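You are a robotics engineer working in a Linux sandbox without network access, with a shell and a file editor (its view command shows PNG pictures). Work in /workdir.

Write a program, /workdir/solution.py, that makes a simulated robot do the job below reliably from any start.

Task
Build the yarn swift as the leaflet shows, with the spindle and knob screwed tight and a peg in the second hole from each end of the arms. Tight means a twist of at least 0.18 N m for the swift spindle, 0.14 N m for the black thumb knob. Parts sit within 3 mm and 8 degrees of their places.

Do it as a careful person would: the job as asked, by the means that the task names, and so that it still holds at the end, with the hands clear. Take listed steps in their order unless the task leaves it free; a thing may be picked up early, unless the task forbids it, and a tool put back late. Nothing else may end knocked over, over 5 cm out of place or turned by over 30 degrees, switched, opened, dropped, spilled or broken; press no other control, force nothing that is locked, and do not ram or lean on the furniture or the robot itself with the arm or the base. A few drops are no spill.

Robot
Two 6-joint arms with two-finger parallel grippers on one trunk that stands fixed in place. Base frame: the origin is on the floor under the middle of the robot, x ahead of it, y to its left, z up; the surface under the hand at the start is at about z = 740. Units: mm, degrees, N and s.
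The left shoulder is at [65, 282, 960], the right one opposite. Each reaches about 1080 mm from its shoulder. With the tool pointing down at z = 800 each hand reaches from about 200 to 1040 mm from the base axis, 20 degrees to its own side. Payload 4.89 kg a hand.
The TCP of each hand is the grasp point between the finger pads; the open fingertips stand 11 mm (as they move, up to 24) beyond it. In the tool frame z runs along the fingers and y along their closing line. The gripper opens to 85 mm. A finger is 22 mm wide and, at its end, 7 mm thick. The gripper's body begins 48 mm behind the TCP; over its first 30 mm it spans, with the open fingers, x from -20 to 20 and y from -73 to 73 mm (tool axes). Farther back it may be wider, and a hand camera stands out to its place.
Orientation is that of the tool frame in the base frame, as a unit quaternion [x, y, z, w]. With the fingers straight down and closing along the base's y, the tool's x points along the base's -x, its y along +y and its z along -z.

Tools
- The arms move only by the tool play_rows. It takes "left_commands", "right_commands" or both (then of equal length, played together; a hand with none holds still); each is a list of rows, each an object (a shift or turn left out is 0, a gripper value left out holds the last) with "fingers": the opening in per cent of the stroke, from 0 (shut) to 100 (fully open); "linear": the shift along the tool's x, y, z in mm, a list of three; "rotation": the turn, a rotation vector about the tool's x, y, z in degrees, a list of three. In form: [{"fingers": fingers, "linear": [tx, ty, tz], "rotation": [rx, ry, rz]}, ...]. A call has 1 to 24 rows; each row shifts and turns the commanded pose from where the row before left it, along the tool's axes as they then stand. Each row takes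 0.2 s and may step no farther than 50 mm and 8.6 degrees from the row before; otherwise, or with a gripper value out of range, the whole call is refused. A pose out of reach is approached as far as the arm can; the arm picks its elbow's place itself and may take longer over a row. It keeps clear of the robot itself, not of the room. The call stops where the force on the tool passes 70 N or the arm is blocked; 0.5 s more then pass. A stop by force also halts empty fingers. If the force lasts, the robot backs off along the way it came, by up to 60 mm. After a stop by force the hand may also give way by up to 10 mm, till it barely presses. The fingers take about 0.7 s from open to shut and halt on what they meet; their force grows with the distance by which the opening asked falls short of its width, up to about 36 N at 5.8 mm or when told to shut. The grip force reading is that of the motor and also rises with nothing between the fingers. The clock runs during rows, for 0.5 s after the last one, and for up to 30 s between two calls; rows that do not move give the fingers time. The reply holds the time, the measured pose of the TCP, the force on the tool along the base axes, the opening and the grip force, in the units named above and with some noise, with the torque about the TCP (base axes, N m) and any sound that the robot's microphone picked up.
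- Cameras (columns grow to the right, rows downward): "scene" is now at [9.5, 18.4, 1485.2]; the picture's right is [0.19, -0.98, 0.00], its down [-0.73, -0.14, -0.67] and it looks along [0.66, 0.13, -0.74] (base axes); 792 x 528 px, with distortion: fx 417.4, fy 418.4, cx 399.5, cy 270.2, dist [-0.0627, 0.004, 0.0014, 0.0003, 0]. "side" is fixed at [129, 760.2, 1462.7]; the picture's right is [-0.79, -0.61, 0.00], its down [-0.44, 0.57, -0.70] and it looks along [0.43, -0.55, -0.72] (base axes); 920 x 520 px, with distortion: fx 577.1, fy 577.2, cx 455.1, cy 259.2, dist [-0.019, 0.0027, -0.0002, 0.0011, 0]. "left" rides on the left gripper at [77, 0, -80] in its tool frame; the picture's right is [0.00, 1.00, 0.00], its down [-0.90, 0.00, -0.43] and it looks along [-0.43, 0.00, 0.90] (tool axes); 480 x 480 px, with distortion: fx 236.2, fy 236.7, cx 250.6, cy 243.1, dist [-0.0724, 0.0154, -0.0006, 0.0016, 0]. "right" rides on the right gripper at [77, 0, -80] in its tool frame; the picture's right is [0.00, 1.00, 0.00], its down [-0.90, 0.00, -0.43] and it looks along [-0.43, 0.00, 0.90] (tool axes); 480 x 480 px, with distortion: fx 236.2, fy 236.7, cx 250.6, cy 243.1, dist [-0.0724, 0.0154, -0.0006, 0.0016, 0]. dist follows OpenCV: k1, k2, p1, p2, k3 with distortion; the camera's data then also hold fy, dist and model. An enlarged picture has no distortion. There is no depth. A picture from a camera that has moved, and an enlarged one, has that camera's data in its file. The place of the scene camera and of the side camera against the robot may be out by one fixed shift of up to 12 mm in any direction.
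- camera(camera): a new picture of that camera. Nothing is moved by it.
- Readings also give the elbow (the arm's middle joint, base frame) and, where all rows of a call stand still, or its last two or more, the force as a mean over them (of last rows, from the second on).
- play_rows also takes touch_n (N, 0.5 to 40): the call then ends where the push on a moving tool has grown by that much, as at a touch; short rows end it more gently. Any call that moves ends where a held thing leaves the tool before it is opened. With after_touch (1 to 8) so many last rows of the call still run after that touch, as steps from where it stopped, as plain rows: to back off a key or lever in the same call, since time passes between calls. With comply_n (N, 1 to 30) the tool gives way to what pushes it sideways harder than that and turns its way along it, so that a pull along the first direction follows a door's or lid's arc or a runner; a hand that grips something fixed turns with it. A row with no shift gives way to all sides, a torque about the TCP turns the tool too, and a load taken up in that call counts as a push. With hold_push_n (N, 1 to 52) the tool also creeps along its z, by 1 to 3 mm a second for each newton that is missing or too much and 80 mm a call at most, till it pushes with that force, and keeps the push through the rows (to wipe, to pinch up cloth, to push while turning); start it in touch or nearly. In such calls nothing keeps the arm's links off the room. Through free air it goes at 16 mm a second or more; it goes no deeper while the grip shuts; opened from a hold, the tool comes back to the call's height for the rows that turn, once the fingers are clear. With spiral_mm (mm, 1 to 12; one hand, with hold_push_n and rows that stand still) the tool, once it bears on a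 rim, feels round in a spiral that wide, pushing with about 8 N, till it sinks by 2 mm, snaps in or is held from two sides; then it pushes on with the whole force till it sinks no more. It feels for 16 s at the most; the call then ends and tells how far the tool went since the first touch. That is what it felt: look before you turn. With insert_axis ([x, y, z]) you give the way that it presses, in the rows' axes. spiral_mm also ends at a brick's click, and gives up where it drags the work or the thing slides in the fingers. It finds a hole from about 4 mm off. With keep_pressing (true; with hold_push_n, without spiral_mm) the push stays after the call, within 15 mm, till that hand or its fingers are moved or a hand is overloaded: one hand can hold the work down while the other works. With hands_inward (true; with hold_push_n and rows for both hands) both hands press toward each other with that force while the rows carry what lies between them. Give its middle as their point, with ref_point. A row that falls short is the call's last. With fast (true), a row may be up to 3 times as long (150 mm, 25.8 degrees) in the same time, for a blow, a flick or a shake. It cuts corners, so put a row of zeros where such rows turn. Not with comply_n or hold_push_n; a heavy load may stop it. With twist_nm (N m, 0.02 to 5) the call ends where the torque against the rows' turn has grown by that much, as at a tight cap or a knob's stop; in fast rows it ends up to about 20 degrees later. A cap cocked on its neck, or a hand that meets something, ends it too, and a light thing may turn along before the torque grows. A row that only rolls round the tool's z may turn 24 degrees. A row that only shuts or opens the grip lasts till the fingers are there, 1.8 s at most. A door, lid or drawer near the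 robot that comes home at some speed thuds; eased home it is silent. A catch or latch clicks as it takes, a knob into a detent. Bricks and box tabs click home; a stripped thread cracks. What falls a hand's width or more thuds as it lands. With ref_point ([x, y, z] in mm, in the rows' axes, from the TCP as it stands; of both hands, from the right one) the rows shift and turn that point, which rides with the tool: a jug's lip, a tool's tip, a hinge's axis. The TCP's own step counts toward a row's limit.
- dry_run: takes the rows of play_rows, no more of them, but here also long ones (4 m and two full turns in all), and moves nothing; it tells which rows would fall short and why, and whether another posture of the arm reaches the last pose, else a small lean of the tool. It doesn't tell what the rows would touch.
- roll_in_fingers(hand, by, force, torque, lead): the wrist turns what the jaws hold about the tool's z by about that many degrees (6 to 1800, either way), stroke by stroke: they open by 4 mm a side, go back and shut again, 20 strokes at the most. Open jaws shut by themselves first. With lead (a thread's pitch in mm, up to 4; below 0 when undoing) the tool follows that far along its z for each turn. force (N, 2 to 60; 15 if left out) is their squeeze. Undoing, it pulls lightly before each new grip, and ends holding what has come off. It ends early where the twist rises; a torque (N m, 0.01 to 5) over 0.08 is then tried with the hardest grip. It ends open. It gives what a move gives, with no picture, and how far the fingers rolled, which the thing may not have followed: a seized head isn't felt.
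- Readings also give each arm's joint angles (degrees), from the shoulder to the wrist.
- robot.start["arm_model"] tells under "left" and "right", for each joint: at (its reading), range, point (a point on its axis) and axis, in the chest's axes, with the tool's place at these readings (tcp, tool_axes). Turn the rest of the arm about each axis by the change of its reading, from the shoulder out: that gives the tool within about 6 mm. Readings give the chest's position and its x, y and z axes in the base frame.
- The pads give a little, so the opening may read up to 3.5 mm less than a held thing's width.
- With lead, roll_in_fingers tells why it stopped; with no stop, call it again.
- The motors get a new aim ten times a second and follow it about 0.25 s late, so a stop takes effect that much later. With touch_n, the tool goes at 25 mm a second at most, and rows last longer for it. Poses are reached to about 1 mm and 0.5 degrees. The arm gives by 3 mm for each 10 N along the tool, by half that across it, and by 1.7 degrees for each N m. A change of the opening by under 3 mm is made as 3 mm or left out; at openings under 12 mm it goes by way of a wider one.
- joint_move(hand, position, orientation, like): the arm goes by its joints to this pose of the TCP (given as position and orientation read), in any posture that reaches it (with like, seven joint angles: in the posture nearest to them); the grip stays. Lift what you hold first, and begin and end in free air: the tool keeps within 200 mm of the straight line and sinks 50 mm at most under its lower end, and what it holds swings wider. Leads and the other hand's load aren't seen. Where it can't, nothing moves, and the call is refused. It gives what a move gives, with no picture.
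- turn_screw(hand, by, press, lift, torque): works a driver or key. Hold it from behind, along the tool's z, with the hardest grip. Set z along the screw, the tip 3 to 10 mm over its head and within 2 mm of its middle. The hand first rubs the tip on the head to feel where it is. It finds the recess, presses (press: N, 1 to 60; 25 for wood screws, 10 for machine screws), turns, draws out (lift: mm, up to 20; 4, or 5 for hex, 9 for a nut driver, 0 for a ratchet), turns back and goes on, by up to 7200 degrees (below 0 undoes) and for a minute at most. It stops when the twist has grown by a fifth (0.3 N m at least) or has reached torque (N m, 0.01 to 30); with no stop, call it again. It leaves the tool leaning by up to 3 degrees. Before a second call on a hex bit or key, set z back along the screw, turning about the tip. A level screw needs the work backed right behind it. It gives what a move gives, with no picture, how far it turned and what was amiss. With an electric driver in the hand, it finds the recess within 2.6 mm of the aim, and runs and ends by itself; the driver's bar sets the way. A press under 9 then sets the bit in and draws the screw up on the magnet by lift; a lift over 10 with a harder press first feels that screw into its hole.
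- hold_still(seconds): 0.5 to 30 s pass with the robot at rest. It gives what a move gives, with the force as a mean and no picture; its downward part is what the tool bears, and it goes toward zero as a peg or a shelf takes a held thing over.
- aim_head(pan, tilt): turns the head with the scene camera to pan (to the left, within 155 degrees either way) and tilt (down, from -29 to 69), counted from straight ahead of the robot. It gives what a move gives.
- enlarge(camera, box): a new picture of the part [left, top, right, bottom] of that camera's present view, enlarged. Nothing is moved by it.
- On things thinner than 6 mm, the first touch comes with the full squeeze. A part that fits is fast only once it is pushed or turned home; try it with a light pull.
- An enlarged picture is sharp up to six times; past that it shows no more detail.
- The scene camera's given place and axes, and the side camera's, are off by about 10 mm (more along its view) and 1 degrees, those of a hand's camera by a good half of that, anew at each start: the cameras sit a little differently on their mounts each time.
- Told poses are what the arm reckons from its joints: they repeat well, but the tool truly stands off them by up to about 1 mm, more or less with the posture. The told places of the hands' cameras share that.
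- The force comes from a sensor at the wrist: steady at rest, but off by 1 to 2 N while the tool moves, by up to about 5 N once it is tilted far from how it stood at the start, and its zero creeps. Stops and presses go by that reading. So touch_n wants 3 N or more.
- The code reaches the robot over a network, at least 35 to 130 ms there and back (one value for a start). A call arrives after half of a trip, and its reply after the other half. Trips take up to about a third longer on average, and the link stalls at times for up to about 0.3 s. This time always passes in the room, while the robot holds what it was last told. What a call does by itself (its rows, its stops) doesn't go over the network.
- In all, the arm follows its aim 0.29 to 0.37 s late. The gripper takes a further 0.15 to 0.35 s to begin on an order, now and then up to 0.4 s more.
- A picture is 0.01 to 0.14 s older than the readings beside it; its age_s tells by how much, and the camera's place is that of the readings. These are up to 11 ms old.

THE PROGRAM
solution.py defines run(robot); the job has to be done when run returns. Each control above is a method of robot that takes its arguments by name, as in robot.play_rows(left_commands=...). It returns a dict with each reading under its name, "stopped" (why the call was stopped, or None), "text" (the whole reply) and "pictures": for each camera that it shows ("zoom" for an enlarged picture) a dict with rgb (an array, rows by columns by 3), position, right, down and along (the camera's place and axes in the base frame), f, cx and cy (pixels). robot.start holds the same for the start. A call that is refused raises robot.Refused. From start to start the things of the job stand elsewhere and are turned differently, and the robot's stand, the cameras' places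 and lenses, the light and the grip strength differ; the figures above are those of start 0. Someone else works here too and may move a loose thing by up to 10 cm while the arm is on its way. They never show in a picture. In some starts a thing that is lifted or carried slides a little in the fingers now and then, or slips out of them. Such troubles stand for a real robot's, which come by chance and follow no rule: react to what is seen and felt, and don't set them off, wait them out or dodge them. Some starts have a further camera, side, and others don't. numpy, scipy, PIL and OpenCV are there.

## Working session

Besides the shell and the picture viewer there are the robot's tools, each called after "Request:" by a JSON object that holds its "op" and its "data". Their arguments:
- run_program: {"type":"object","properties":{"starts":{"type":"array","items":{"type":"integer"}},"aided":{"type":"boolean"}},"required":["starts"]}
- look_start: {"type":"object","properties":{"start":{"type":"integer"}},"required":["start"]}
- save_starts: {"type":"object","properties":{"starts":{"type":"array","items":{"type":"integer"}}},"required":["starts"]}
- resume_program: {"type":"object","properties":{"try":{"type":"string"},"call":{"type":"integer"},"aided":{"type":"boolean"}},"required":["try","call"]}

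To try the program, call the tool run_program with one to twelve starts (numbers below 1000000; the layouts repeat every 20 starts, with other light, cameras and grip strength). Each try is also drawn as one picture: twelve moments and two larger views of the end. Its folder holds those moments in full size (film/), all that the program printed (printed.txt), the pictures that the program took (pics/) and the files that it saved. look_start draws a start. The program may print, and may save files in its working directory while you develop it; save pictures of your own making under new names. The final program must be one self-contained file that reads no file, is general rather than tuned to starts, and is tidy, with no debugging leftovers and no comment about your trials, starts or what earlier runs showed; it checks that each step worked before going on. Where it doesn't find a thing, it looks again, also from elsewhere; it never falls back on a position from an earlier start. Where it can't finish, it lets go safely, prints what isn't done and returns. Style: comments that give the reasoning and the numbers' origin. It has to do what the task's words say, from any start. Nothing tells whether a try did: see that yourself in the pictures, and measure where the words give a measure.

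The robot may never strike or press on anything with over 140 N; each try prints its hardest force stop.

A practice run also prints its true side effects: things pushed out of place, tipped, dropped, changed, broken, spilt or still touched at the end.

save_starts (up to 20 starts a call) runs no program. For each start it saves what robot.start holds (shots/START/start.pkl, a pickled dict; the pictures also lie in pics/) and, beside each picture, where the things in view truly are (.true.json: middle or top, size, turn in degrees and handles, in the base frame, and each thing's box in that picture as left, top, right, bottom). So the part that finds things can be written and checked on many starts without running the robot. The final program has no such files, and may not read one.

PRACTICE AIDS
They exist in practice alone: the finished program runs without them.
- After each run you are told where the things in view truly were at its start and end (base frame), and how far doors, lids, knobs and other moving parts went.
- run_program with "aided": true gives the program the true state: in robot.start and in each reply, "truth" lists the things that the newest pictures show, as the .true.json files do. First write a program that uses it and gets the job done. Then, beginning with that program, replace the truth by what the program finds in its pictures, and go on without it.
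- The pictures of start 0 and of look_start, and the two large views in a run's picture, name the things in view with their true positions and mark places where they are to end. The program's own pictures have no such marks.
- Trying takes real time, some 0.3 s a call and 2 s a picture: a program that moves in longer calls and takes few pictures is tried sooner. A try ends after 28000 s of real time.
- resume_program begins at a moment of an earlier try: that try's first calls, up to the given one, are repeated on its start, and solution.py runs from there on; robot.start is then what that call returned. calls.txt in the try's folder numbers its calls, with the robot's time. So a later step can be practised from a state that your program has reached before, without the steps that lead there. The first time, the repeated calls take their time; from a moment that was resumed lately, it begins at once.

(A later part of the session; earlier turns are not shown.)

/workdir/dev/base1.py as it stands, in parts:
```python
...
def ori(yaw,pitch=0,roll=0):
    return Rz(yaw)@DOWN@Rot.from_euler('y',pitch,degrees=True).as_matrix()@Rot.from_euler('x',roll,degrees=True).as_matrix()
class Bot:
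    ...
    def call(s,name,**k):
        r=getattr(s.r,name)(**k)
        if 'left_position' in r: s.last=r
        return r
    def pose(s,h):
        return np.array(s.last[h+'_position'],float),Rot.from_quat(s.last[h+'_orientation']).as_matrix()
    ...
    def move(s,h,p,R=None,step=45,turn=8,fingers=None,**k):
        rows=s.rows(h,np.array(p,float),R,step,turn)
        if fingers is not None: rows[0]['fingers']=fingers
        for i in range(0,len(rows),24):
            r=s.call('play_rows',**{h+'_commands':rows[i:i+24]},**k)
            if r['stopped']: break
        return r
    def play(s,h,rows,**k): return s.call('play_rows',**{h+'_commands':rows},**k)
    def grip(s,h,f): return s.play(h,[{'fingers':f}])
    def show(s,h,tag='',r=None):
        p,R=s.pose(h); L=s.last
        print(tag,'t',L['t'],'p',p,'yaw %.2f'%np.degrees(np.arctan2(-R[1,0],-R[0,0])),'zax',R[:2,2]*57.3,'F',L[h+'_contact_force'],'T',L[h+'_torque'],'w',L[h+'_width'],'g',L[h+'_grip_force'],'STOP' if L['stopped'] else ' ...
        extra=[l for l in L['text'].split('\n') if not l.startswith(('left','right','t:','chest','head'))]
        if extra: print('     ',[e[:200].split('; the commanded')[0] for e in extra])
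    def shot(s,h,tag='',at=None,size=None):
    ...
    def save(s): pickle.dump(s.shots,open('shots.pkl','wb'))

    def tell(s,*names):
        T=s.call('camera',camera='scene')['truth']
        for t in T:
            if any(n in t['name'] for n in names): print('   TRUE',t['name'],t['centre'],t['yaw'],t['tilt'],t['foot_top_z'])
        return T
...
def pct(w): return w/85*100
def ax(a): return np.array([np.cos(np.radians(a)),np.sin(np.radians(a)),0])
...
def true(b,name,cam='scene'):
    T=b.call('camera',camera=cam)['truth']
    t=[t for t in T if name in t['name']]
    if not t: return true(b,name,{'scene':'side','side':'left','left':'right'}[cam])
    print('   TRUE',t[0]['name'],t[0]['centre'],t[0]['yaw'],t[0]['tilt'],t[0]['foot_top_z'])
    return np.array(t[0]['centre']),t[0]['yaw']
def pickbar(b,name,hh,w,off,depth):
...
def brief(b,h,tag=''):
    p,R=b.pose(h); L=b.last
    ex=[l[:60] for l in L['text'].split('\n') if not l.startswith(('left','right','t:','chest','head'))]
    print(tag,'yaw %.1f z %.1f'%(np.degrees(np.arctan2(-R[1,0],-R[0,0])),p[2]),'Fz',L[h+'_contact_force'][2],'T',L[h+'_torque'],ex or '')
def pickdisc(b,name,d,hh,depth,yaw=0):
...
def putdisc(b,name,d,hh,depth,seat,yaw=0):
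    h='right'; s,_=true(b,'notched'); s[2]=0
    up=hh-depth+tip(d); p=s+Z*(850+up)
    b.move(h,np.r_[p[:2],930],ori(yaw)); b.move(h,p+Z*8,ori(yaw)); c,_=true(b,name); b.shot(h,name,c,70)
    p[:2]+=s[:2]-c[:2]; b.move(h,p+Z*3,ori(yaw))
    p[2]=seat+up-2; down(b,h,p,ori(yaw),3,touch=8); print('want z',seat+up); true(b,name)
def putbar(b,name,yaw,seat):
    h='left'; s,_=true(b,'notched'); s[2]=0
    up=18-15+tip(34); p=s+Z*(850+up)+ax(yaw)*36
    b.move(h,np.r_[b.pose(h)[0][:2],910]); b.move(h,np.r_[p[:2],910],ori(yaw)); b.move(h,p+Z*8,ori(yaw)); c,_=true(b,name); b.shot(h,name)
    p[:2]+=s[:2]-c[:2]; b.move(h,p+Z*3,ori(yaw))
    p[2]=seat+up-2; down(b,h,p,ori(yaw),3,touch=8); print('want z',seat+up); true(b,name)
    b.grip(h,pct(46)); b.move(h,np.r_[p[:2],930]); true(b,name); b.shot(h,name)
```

```bash
cd /workdir; ls; cat dev/base1.py; cat dev/c1.py
```

```text
dev
last.sh
mont.py
pics
runs
shots
solution.py
start0
import numpy as np, pickle, cv2
from scipy.spatial.transform import Rotation as Rot
np.set_printoptions(precision=2,suppress=True,linewidth=160)
DOWN=np.diag([-1.,1,-1])
def Rz(a): return Rot.from_euler('z',a,degrees=True).as_matrix()
def ori(yaw,pitch=0,roll=0):
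    return Rz(yaw)@DOWN@Rot.from_euler('y',pitch,degrees=True).as_matrix()@Rot.from_euler('x',roll,degrees=True).as_matrix()
class Bot:
    def __init__(s,robot):
        s.r=robot; s.last=robot.start; s.shots=[]
    def call(s,name,**k):
        r=getattr(s.r,name)(**k)
        if 'left_position' in r: s.last=r
        return r
    def pose(s,h):
        return np.array(s.last[h+'_position'],float),Rot.from_quat(s.last[h+'_orientation']).as_matrix()
    def rows(s,h,p,R,step=45,turn=8,n=None):
        p0,R0=s.pose(h)
        if R is None: R=R0
        y0,y1=[np.degrees(np.arctan2(-M[1,0],-M[0,0])) for M in (R0,R)]
        T0=Rz(-y0)@R0; rv=Rot.from_matrix(T0.T@Rz(-y1)@R).as_rotvec(degrees=True)
        n=n or max(1,int(np.ceil(max(np.linalg.norm(p-p0)/step,(np.linalg.norm(rv)+abs(y1-y0))/turn))))
        Rs=[Rz(y0+(y1-y0)*k/n)@T0@Rot.from_rotvec(rv*k/n,degrees=True).as_matrix() for k in range(n+1)]
        return [{'linear':(Rs[k].T@(p-p0)/n).tolist(),'rotation':Rot.from_matrix(Rs[k].T@Rs[k+1]).as_rotvec(degrees=True).tolist()} for k in range(n)]
    def move(s,h,p,R=None,step=45,turn=8,fingers=None,**k):
        rows=s.rows(h,np.array(p,float),R,step,turn)
        if fingers is not None: rows[0]['fingers']=fingers
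        for i in range(0,len(rows),24):
            r=s.call('play_rows',**{h+'_commands':rows[i:i+24]},**k)
            if r['stopped']: break
        return r
    def play(s,h,rows,**k): return s.call('play_rows',**{h+'_commands':rows},**k)
    def grip(s,h,f): return s.play(h,[{'fingers':f}])
    def show(s,h,tag='',r=None):
        p,R=s.pose(h); L=s.last
        print(tag,'t',L['t'],'p',p,'yaw %.2f'%np.degrees(np.arctan2(-R[1,0],-R[0,0])),'zax',R[:2,2]*57.3,'F',L[h+'_contact_force'],'T',L[h+'_torque'],'w',L[h+'_width'],'g',L[h+'_grip_force'],'STOP' if L['stopped'] else '')
        extra=[l for l in L['text'].split('\n') if not l.startswith(('left','right','t:','chest','head'))]
        if extra: print('     ',[e[:200].split('; the commanded')[0] for e in extra])
    def shot(s,h,tag='',at=None,size=None):
        if at is None:
            r=s.call('camera',camera=h); pic=r['pictures'][h]
        else:
            p,R=s.pose(h)
            C=p+R@np.array([77,0,-80.]); A=R@np.array([[0,1,0],[-.9027,0,-.4302],[-.4302,0,.9027]]).T
            q=A.T@(np.array(at)-C); K=dict(f=236.2,cx=250.6,cy=243.1)
            u=K['f']*q[0]/q[2]+K['cx']; v=K['f']*q[1]/q[2]+K['cy']; w=min(K['f']*size/q[2],479)
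            u=np.clip(u,w/2,480-w/2); v=np.clip(v,w/2,480-w/2)
            r=s.call('enlarge',camera=h,box=[int(u-w/2),int(v-w/2),int(u+w/2),int(v+w/2)]); pic=r['pictures']['zoom']
        s.shots.append(dict(tag=tag,h=h,pic=pic,p=s.last[h+'_position'],q=s.last[h+'_orientation'],truth=r.get('truth'),keys=list(r)))
        return pic
    def truth(s,name,src=None):
        return [t for t in (src or s.r.start)['truth'] if t['name']==name]
    def save(s): pickle.dump(s.shots,open('shots.pkl','wb'))

    def tell(s,*names):
        T=s.call('camera',camera='scene')['truth']
        for t in T:
            if any(n in t['name'] for n in names): print('   TRUE',t['name'],t['centre'],t['yaw'],t['tilt'],t['foot_top_z'])
        return T
def tip(w): return 24.1-57.15+np.sqrt(57.15**2-(w/2-6)**2)
def pct(w): return w/85*100
def ax(a): return np.array([np.cos(np.radians(a)),np.sin(np.radians(a)),0])
Z=np.array([0,0,1.])
SITE=np.array([540,-20,0.])
def true(b,name,cam='scene'):
    T=b.call('camera',camera=cam)['truth']
    t=[t for t in T if name in t['name']]
    if not t: return true(b,name,{'scene':'side','side':'left','left':'right'}[cam])
    print('   TRUE',t[0]['name'],t[0]['centre'],t[0]['yaw'],t[0]['tilt'],t[0]['foot_top_z'])
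    return np.array(t[0]['centre']),t[0]['yaw']
def pickbar(b,name,hh,w,off,depth):
    h='left'
    for k in range(4):
        c,yaw=true(b,name); yaw=(yaw+90)%180-90
        p=c+Z*(hh/2-depth+tip(w))+ax(yaw)*off
        b.move(h,np.r_[b.pose(h)[0][:2],max(860,b.pose(h)[0][2])])
        b.move(h,p+Z*90,ori(yaw),fingers=pct(w+12)); b.move(h,p+Z*25,ori(yaw)); b.move(h,p,ori(yaw),step=5); b.show(h,'at')
        b.grip(h,0); b.show(h,'grip')
        r=b.move(h,p+Z*40,ori(yaw),step=15); b.show(h,'lift')
        if not r['stopped']: return
def down(b,h,p,R,step=1,touch=6):
    r=b.move(h,p,R,step=step,touch_n=touch); b.show(h,'down'); return r
def brief(b,h,tag=''):
    p,R=b.pose(h); L=b.last
    ex=[l[:60] for l in L['text'].split('\n') if not l.startswith(('left','right','t:','chest','head'))]
    print(tag,'yaw %.1f z %.1f'%(np.degrees(np.arctan2(-R[1,0],-R[0,0])),p[2]),'Fz',L[h+'_contact_force'][2],'T',L[h+'_torque'],ex or '')
def pickdisc(b,name,d,hh,depth,yaw=0):
    h='right'
    for k in range(4):
        c,_=true(b,name); p=c+Z*(hh/2-depth+tip(d))
        b.move(h,np.r_[b.pose(h)[0][:2],930]); b.move(h,np.r_[p[:2],930],ori(yaw),fingers=pct(d+14)); b.move(h,p+Z*20); b.move(h,p,ori(yaw),step=5)
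        b.grip(h,0); b.show(h,'grip '+name)
        r=b.move(h,p+Z*30,ori(yaw),step=15)
        if not r['stopped']: r=b.move(h,np.r_[p[:2],930])
        if not r['stopped']: return
        b.show(h,'lost')
def putdisc(b,name,d,hh,depth,seat,yaw=0):
    h='right'; s,_=true(b,'notched'); s[2]=0
    up=hh-depth+tip(d); p=s+Z*(850+up)
    b.move(h,np.r_[p[:2],930],ori(yaw)); b.move(h,p+Z*8,ori(yaw)); c,_=true(b,name); b.shot(h,name,c,70)
    p[:2]+=s[:2]-c[:2]; b.move(h,p+Z*3,ori(yaw))
    p[2]=seat+up-2; down(b,h,p,ori(yaw),3,touch=8); print('want z',seat+up); true(b,name)
def putbar(b,name,yaw,seat):
    h='left'; s,_=true(b,'notched'); s[2]=0
    up=18-15+tip(34); p=s+Z*(850+up)+ax(yaw)*36
    b.move(h,np.r_[b.pose(h)[0][:2],910]); b.move(h,np.r_[p[:2],910],ori(yaw)); b.move(h,p+Z*8,ori(yaw)); c,_=true(b,name); b.shot(h,name)
    p[:2]+=s[:2]-c[:2]; b.move(h,p+Z*3,ori(yaw))
    p[2]=seat+up-2; down(b,h,p,ori(yaw),3,touch=8); print('want z',seat+up); true(b,name)
    b.grip(h,pct(46)); b.move(h,np.r_[p[:2],930]); true(b,name); b.shot(h,name)
import time
def both(b,pl,Rl,pr,Rr):
    n=max(len(b.rows('left',np.array(pl,float),Rl)),len(b.rows('right',np.array(pr,float),Rr)))
    b.call('play_rows',left_commands=b.rows('left',np.array(pl,float),Rl,n=n),right_commands=b.rows('right',np.array(pr,float),Rr,n=n))
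def run(robot):
    b=Bot(robot); t0=time.time(); T={}
    def note(L):
        for t in L: T[(t['name'],tuple(t['centre']))]=t
    def get(n): return [t for t in T.values() if n in t['name']]
    note(robot.start['truth'])
    both(b,[620,300,1180],ori(0),[590,-200,1180],ori(0))
    for h in ('left','right'):
        b.shot(h,'survey'); note(b.shots[-1]['truth'])
    hole=np.array(get('notched')[0]['centre'])
    home={'left':[520,420,1050],'right':[520,-400,1050]}
    b.move('right',home['right'],ori(0))
    for h,sg in (('left',-1),('right',1)):
        for yaw,pitch,off,z in [(0,0,(60,0),200),(0,20,(90,70),130),(0,-20,(30,-70),160),(50*sg,0,(50,0),130),(100*sg,0,(50,0),130),(-40*sg,0,(50,0),130)]:
            R=ori(yaw,pitch); b.move(h,hole-R@np.array([off[0],off[1],z]),R); b.shot(h,'cal',hole,70)
        b.move(h,home[h],ori(0))
    print('real',time.time()-t0,b.last['t'])
    h='left'
    for n in ('notched','cross','pale','dark'):
        t=get(n)[0]; c=np.array(t['centre']); yaw=(t['yaw']+90)%180-90
        R=ori(yaw)
        b.move(h,c+ax(yaw)*20+ax(yaw+90)*70+Z*230,R); b.shot(h,n)
        b.move(h,c+ax(yaw)*36+Z*110,R); b.shot(h,n)
    b.move(h,home[h],ori(0))
    h='right'
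    B=min(get('board'),key=lambda t:t['centre'][1]); c=np.array(B['centre'])
    b.move(h,c+[10,0,290],ori(0)); b.shot(h,'board')
    for n,d in (('spacer',34),('ring',42),('washer',24),('knob',30)):
        c=np.array(get(n)[0]['centre'])
        b.move(h,c+[30,80,160],ori(0)); b.shot(h,n,c,90)
        b.move(h,c+[0,0,140],ori(0)); b.shot(h,n,c,90)
    for n in ('spindle','peg'):
        c=np.array(get(n)[0]['centre'])
        b.move(h,c+[30,80,110],ori(0)); b.shot(h,n,c,110)
        b.move(h,c+[0,0,100],ori(0)); b.shot(h,n,c,110)
    print('real',time.time()-t0,b.last['t'])
    b.shots.append(dict(tag='truth',T=list(T.values()))); b.save()
```

```bash
cd /workdir; cat dev/e5.py; cat dev/geo.py; cat mont.py; cat last.sh; ls runs; ls shots/0 shots/0/pics
```

```text
import time
def run(robot):
    b=Bot(robot); h='right'; t0=time.time()
    b.last=robot.hold_still(seconds=0.5)
    c=np.array([541.2,-19.,776])
    RL=ori(-45,-25); g=np.array([541,-19,753.])+ax(135)*118-RL[:,2]*tip(40)
    b.move('left',g+Z*90,RL,fingers=pct(54)); b.move('left',g+Z*20,RL); b.move('left',g,RL,step=5); b.grip('left',0); b.show('left','hold')
    b.play(h,[{}]*3); brief(b,h,'free'); t_0=b.last['right_torque'][2]
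    b.grip(h,0); b.play(h,[{}]*3); brief(b,h,'grip')
    p,R=b.pose(h)
    ref=(R.T@(c-p)).tolist(); rv=(R.T@(-Z*3)).tolist()
    for k in range(14):
        b.play(h,[{'rotation':rv},{},{}],ref_point=ref); brief(b,h,'turn')
        if b.last['right_torque'][2]-t_0>0.7: break
    true(b,'spindle');true(b,'notched')
    for k in range(9):
        b.play(h,[{'rotation':(-np.array(rv)).tolist()},{},{}],ref_point=ref); brief(b,h,'back')
    true(b,'spindle');true(b,'notched')
    b.play(h,[{'rotation':(np.array(rv)/2).tolist()}]*24,ref_point=ref,twist_nm=0.3); brief(b,h,'twist')
    b.play(h,[{}]*3); brief(b,h); true(b,'spindle');true(b,'notched')
    b.grip(h,pct(44)); b.grip('left',pct(54)); b.move('left',g+Z*120,RL); b.move('left',[450,400,1000],ori(0))
    p,R=b.pose(h); b.move(h,p-R[:,2]*25+Z*10,R); b.move(h,p+Z*130,R); b.move(h,[480,-300,950],ori(0))
    for name,d,hh,depth,seat in (('spacer',34,22,11,780),('ring',42,9,7.5,802)):
        pickdisc(b,name,d,hh,depth); putdisc(b,name,d,hh,depth,seat)
        b.grip(h,pct(d+12)); b.move(h,np.r_[b.pose(h)[0][:2],930]); true(b,name)
    b.move(h,[480,-300,950],ori(0))
    for name,yaw in (('pale',45),('dark',-45)):
        pickbar(b,name,18,34,36,15); putbar(b,name,yaw,811)
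    b.move('left',[450,400,1000],ori(0))
    name,d,hh,depth,seat='washer',24,9,7.5,829
    pickdisc(b,name,d,hh,depth); putdisc(b,name,d,hh,depth,seat)
    b.grip(h,pct(d+12)); b.move(h,np.r_[b.pose(h)[0][:2],930]); true(b,name); b.shot(h,'',[541,-19,840],70)
    name,d,hh,depth,seat='knob',30,20,15,838
    pickdisc(b,name,d,hh,depth); putdisc(b,name,d,hh,depth,seat); b.shot(h,'',[541,-19,840],70)
    print('real',time.time()-t0)
import pickle,numpy as np,cv2
from scipy.spatial.transform import Rotation as Rot
np.set_printoptions(precision=2,suppress=True,linewidth=160)
MT={'left':[2.77,-4.52,-11.6,.18,.03,-.1],'right':[-5.82,-2.44,1.68,.69,.03,-.83]}
def proj(s,P):
    p=s['pic']; x=np.array(MT[s['h']]); A=np.c_[p['right'],p['down'],p['along']]
    C=p['position']+A@x[:3]; A=A@Rot.from_rotvec(x[3:],degrees=True).as_matrix()
    q=(P-C)@A; a,b=q[...,0]/q[...,2],q[...,1]/q[...,2]
    if 'dist' in p:
        k1,k2,p1,p2,_=p['dist']; r=a*a+b*b; k=1+k1*r+k2*r*r
        a,b=a*k+2*p1*a*b+p2*(r+2*a*a),b*k+p1*(r+2*b*b)+2*p2*a*b
    return np.stack([a*p['f']+p['cx'],b*p.get('fy',p['f'])+p['cy']],-1)
def ortho(s,c,ex,ey,w,h,res,grid=5):
    u=np.arange(-w,w+1e-6,res);v=np.arange(-h,h+1e-6,res)
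    P=np.array(c,float)+u[None,:,None]*np.array(ex)+v[:,None,None]*np.array(ey)
    uv=proj(s,P).astype(np.float32); im=cv2.remap(s['pic']['rgb'],uv[...,0],uv[...,1],cv2.INTER_CUBIC).copy()
    for g in np.arange(-(w//grid)*grid,w+1,grid):
        x=int(round((g+w)/res)); cv2.line(im,(x,0),(x,8),(255,0,0)); cv2.putText(im,'%d'%g,(x-8,20),0,.35,(255,0,0)); im[::6,min(x,im.shape[1]-1)]=(255,0,0)
    for g in np.arange(-(h//grid)*grid,h+1,grid):
        y=int(round((g+h)/res)); cv2.putText(im,'%d'%-g,(2,y+4),0,.35,(0,0,255)); im[min(y,im.shape[0]-1),::6]=(0,0,255)
    return im
def save(f,ims,axis=1):
    n=max(i.shape[1-axis] for i in ims)
    ims=[np.pad(i,[(0,n-i.shape[0]) if axis==1 else (0,0),(0,n-i.shape[1]) if axis==0 else (0,0),(0,0)]) for i in ims]
    cv2.imwrite(f,np.concatenate(ims,axis)[...,::-1])
import sys
from PIL import Image
# usage: mont.py out cols cellwidth files...
out,cols,w=sys.argv[1],int(sys.argv[2]),int(sys.argv[3])
ims=[Image.open(f).convert('RGB') for f in sys.argv[4:]]
ims=[i.resize((w,int(i.height*w/i.width)),Image.LANCZOS) for i in ims]
h=max(i.height for i in ims)
rows=(len(ims)+cols-1)//cols
W=Image.new('RGB',(cols*w,rows*h))
for k,i in enumerate(ims): W.paste(i,((k%cols)*w,(k//cols)*h))
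W.save(out)
cd /workdir; date; R=$(ls -d runs/* | tail -1); echo $R; tail -1 $R/calls.txt
python3 mont.py /tmp/a.png ${1:-5} ${2:-320} $(ls $R/pics/*.png | grep -v '000_\|scene\|side')
002_start0
003_start4
004_start4
005_start4
006_start4
007_start4
008_start4
009_start4
010_start4
011_start20
011_start21
011_start22
011_start25
011_start28
011_start30
011_start31
011_start33
011_start36
011_start38
shots/0:
pics
start.pkl

shots/0/pics:
000_left.json
000_left.png
000_left.true.json
000_right.json
000_right.png
000_right.true.json
000_scene.json
000_scene.png
000_scene.true.json
000_side.json
000_side.png
000_side.true.json
```

View /workdir/start0/pics/000_scene.png

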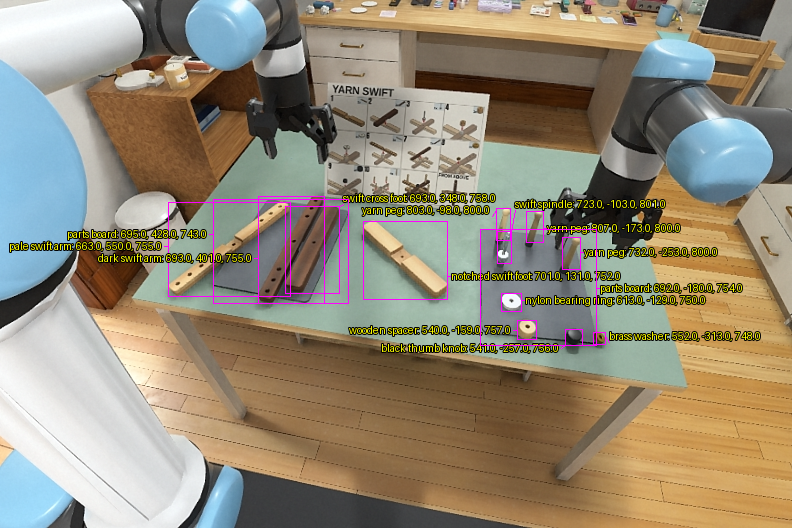

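```bash
cd /workdir; cat > dev/ds.py <<'E'
import pickle,numpy as np,cv2,glob
np.set_printoptions(precision=2,suppress=True,linewidth=160)
ST=[20,21,22,25,28,30,31,33,36,38]
def load(s): return pickle.load(open(f'/workdir/runs/011_start{s}/shots.pkl','rb'))
def grid(f,ims,cols,w=None):
    if w: ims=[cv2.resize(i,(w,int(i.shape[0]*w/i.shape[1])),interpolation=cv2.INTER_AREA if i.shape[1]>w else cv2.INTER_CUBIC) for i in ims]
    h=max(i.shape[0] for i in ims); w=max(i.shape[1] for i in ims)
    out=np.zeros((h*((len(ims)+cols-1)//cols),w*cols,3),np.uint8)
    for k,i in enumerate(ims):
        if i.ndim==2: i=np.dstack([i]*3)
        out[k//cols*h:k//cols*h+i.shape[0],k%cols*w:k%cols*w+i.shape[1]]=i
    cv2.imwrite(f,out[...,::-1])
E
cd dev; python3 -c "
from ds import *
ims=[]
for s in ST[:6]:
    D=load(s); ims+=[d['pic']['rgb'] for d in D if d['tag']=='survey']
grid('/tmp/a.png',ims,4,400)
D=load(20)
for t in D[-1]['T']: print(t)
"
```

```text
{'name': 'notched swift foot', 'centre': [701.0, 131.0, 752.0], 'size': [280.0, 40.0, 24.0], 'yaw': 49.0, 'tilt': 0, 'foot_top_z': [740.0, 764.0]}
{'name': 'swift cross foot', 'centre': [693.0, 348.0, 758.0], 'size': [280.0, 40.0, 24.0], 'yaw': -2.0, 'tilt': 0, 'foot_top_z': [746.0, 770.0]}
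{'name': 'wooden spacer', 'centre': [540.0, -159.0, 757.0], 'size': [34.0, 34.0, 22.0], 'yaw': -29.0, 'tilt': 0, 'foot_top_z': [746.0, 768.0]}
{'name': 'nylon bearing ring', 'centre': [613.0, -129.0, 750.0], 'size': [42.0, 42.0, 9.0], 'yaw': -13.0, 'tilt': 0, 'foot_top_z': [746.0, 755.0]}
{'name': 'brass washer', 'centre': [552.0, -313.0, 748.0], 'size': [24.0, 24.0, 9.0], 'yaw': -84.0, 'tilt': 23, 'foot_top_z': [739.0, 758.0]}
{'name': 'pale swift arm', 'centre': [663.0, 550.0, 755.0], 'size': [360.0, 34.0, 18.0], 'yaw': -25.0, 'tilt': 4, 'foot_top_z': [740.0, 770.0]}
{'name': 'dark swift arm', 'centre': [693.0, 401.0, 755.0], 'size': [360.0, 34.0, 18.0], 'yaw': 179.0, 'tilt': 0, 'foot_top_z': [746.0, 764.0]}
{'name': 'yarn peg', 'centre': [803.0, -98.0, 800.0], 'size': [18.0, 18.0, 106.0], 'yaw': -86.0, 'tilt': 0, 'foot_top_z': [747.0, 853.0]}
{'name': 'yarn peg', 'centre': [807.0, -173.0, 800.0], 'size': [18.0, 18.0, 106.0], 'yaw': -86.0, 'tilt': 0, 'foot_top_z': [747.0, 853.0]}
{'name': 'yarn peg', 'centre': [812.0, -248.0, 800.0], 'size': [18.0, 18.0, 106.0], 'yaw': -86.0, 'tilt': 0, 'foot_top_z': [747.0, 853.0]}
{'name': 'yarn peg', 'centre': [732.0, -253.0, 800.0], 'size': [18.0, 18.0, 106.0], 'yaw': -86.0, 'tilt': 0, 'foot_top_z': [747.0, 853.0]}
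{'name': 'swift spindle', 'centre': [723.0, -103.0, 801.0], 'size': [26.0, 26.0, 108.0], 'yaw': -86.0, 'tilt': 0, 'foot_top_z': [747.0, 855.0]}
{'name': 'black thumb knob', 'centre': [541.0, -257.0, 756.0], 'size': [30.0, 30.0, 20.0], 'yaw': 25.0, 'tilt': 0, 'foot_top_z': [746.0, 766.0]}
{'name': 'parts board', 'centre': [692.0, -180.0, 754.0], 'size': [240.0, 320.0, 29.0], 'yaw': -86.0, 'tilt': 0, 'foot_top_z': [740.0, 769.0]}
{'name': 'parts board', 'centre': [695.0, 428.0, 743.0], 'size': [240.0, 320.0, 6.0], 'yaw': -92.0, 'tilt': 0, 'foot_top_z': [740.0, 746.0]}
{'name': 'leaflet', 'centre': [1001.0, 183.0, 873.0], 'size': [420.0, 193.0, 265.0], 'yaw': -88.0, 'tilt': 0, 'foot_top_z': [740.0, 1005.0]}
```

View /tmp/a.png

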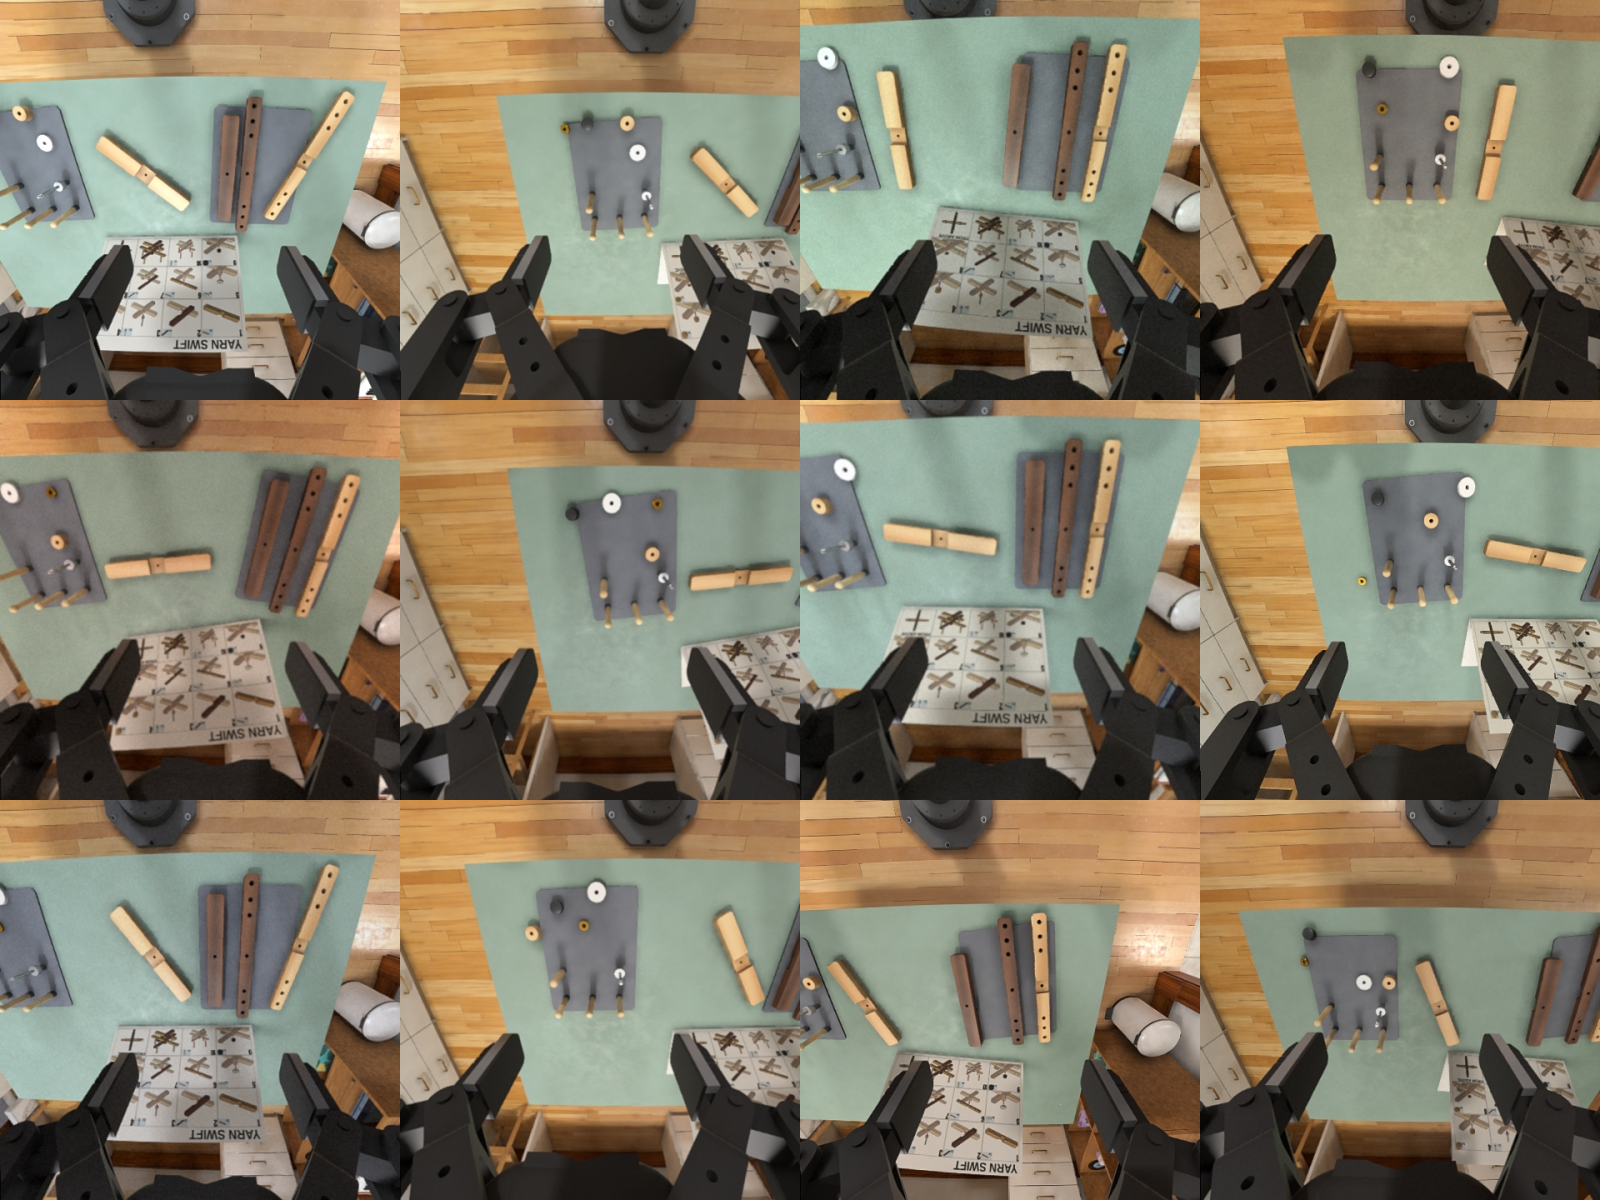

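```bash
cd /workdir; tail -8 runs/010_start4/calls.txt | cut -c1-250; tail -22 runs/010_start4/printed.txt | cut -c1-220; grep -n "^4 \|^start 4\|== 4" /tmp/all.txt | head; sed -n 1,3p /tmp/all.txt
```

```text
128 206.9 s play_rows
129 209.1 s play_rows
130 210.3 s play_rows
131 211.6 s play_rows
132 211.7 s camera
133 214.4 s play_rows
134 215.3 s play_rows
135 215.3 s camera
 yaw 80.5 z 791.0 Fz -1.3 T [0.2, 0.21, 0.11] 
   TRUE swift spindle [540.0, -19.0, 796.0] -115.0 0 [742.0, 850.0]
   TRUE notched swift foot [540.0, -19.0, 752.0] -136.0 0 [740.0, 764.0]
   TRUE wooden spacer [471.0, -400.0, 757.0] 170.0 0 [746.0, 768.0]
grip spacer t 209.1 p [ 470.5 -399.9  780. ] yaw 0.11 zax [-0.    0.34] F [0.5, 0.3, 0.8] T [-0.04, 0.08, 0.01] w 34.0 g 36.9 
   TRUE notched swift foot [540.0, -19.0, 752.0] -136.0 0 [740.0, 764.0]
   TRUE wooden spacer [541.0, -19.0, 868.0] 170.0 0 [857.0, 879.0]
Traceback (most recent call last):
  File "solution.py", line 133, in run
    pickdisc(b,name,d,hh,depth); putdisc(b,name,d,hh,depth,seat)
                                 ~~~~~~~^^^^^^^^^^^^^^^^^^^^^^^^
  File "solution.py", line 100, in putdisc
    b.move(h,np.r_[p[:2],930],ori(yaw)); b.move(h,p+Z*8,ori(yaw)); c,_=true(b,name); b.shot(h,name,c,70)
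                                                                                     ~~~~~~^^^^^^^^^^^^^
  File "solution.py", line 45, in shot
    q=A.T@(np.array(at)-C); K=s.r.start['pictures'][h]
                              ~~~~~~~~~~~~~~~~~~~~~^^^
KeyError: 'right'
== start 0 ['scene', 'right', 'left', 'side'] L [607.1, 306.1, 1074.3] [-0.002, 1.0, 0.0, 0.0] R [524.1, -198.8, 1025.2] [-0.001, 1.0, 0.0, 0.001] [10.9, 47.7] [0.0, -0.2, 960.1]
   black thumb knob [541, -257, 756] [30, 30, 20] yaw 25.0 tilt 0 [746.0, 766.0]
   brass washer [552, -313, 748] [24, 24, 9] yaw -84.0 tilt 23 [739.0, 758.0]
```

```bash
cd /workdir/dev; cat > e6.py <<'E'
import time
def run(robot):
    b=Bot(robot); h='right'; t0=time.time()
    b.last=robot.hold_still(seconds=0.5)
    putdisc(b,'spacer',34,22,11,780); b.grip(h,pct(46)); b.move(h,np.r_[b.pose(h)[0][:2],930]); true(b,'spacer')
    name,d,hh,depth,seat='ring',42,9,7.5,802
    pickdisc(b,name,d,hh,depth); putdisc(b,name,d,hh,depth,seat)
    b.grip(h,pct(d+12)); b.move(h,np.r_[b.pose(h)[0][:2],930]); true(b,name); b.shot(h,name,[541,-19,820],90)
    b.move(h,[480,-300,950],ori(0))
    for name,yaw in (('pale',44),('dark',-46)):
        pickbar(b,name,18,34,36,15); putbar(b,name,yaw,811)
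    true(b,'pale')
    b.move('left',[450,400,1000],ori(0))
    name,d,hh,depth,seat='washer',24,9,7.5,829
    pickdisc(b,name,d,hh,depth); putdisc(b,name,d,hh,depth,seat)
    b.grip(h,pct(d+12)); b.move(h,np.r_[b.pose(h)[0][:2],930]); true(b,name); b.shot(h,'',[541,-19,840],70)
    name,d,hh,depth,seat='knob',30,20,15,838
    pickdisc(b,name,d,hh,depth); putdisc(b,name,d,hh,depth,seat,yaw=130); b.shot(h,'',[541,-19,840],70)
    print('real',time.time()-t0)
    for k in range(16):
        p,R=b.pose(h)
        r=b.play(h,[{'fingers':0},{'linear':[0,0,1.2]}]+[{'rotation':[0,0,24]}]*10,twist_nm=0.1); brief(b,h,'stroke %d'%k)
        if k%3==0 or r['stopped']: true(b,'knob'); true(b,'pale')
        if r['stopped'] and k>1: break
        b.play(h,[{'fingers':pct(40)}]+[{'rotation':[0,0,-24]}]*10)
    b.play(h,[{}]*3); brief(b,h,'rest')
    for k in range(12):
        b.play(h,[{'rotation':[0,0,4]},{},{}]); brief(b,h,'turn')
        if k%4==3: true(b,'knob'); true(b,'pale'); true(b,'notched')
        if b.last['right_torque'][2]>0.45: break
    true(b,'knob'); true(b,'pale'); true(b,'notched')
    b.grip(h,pct(42)); b.move(h,np.r_[b.pose(h)[0][:2],960]); b.move(h,b.pose(h)[0],ori(0)); b.shot(h,'',[541,-19,840],70)
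    print('real',time.time()-t0)
    T=b.call('camera',camera='scene')['truth']
    pegs=[np.array(t['centre']) for t in T if 'peg' in t['name']]
    for k,(name,sg) in enumerate((('pale',1),('dark',1))):
        c=pegs[k]; p=np.r_[c[:2],815]
        b.move(h,np.r_[c[:2],960],ori(0),fingers=pct(34)); b.move(h,p+Z*70); b.move(h,p,ori(0),step=20); b.grip(h,0); b.show(h,'peg')
        b.move(h,p+Z*30,ori(0),step=5); b.show(h,'lift'); b.move(h,p+Z*140); b.shot(h,'peg')
        s,yaw=true(b,name); yaw=(yaw+90)%180-90; q=s+ax(yaw)*128*sg; q[2]=829+68
        b.move(h,np.r_[q[:2],955]); b.move(h,q+Z*8,ori(0)); b.shot(h,'peg',q-Z*68,70)
        r=b.move(h,q-Z*18,ori(0),step=1,touch_n=6); b.show(h,'peg down')
        for j in range(4):
            b.play(h,[{'linear':[0,0,1.5]},{},{}]); brief(b,h,'push')
        b.grip(h,pct(34)); b.move(h,np.r_[q[:2],980]); b.tell('peg','pale','dark'); b.shot(h,'peg',q-Z*68,90)
    print('real',time.time()-t0); b.save()
E
cat base1.py e6.py > ../solution.py
```

```text
(no output)
```

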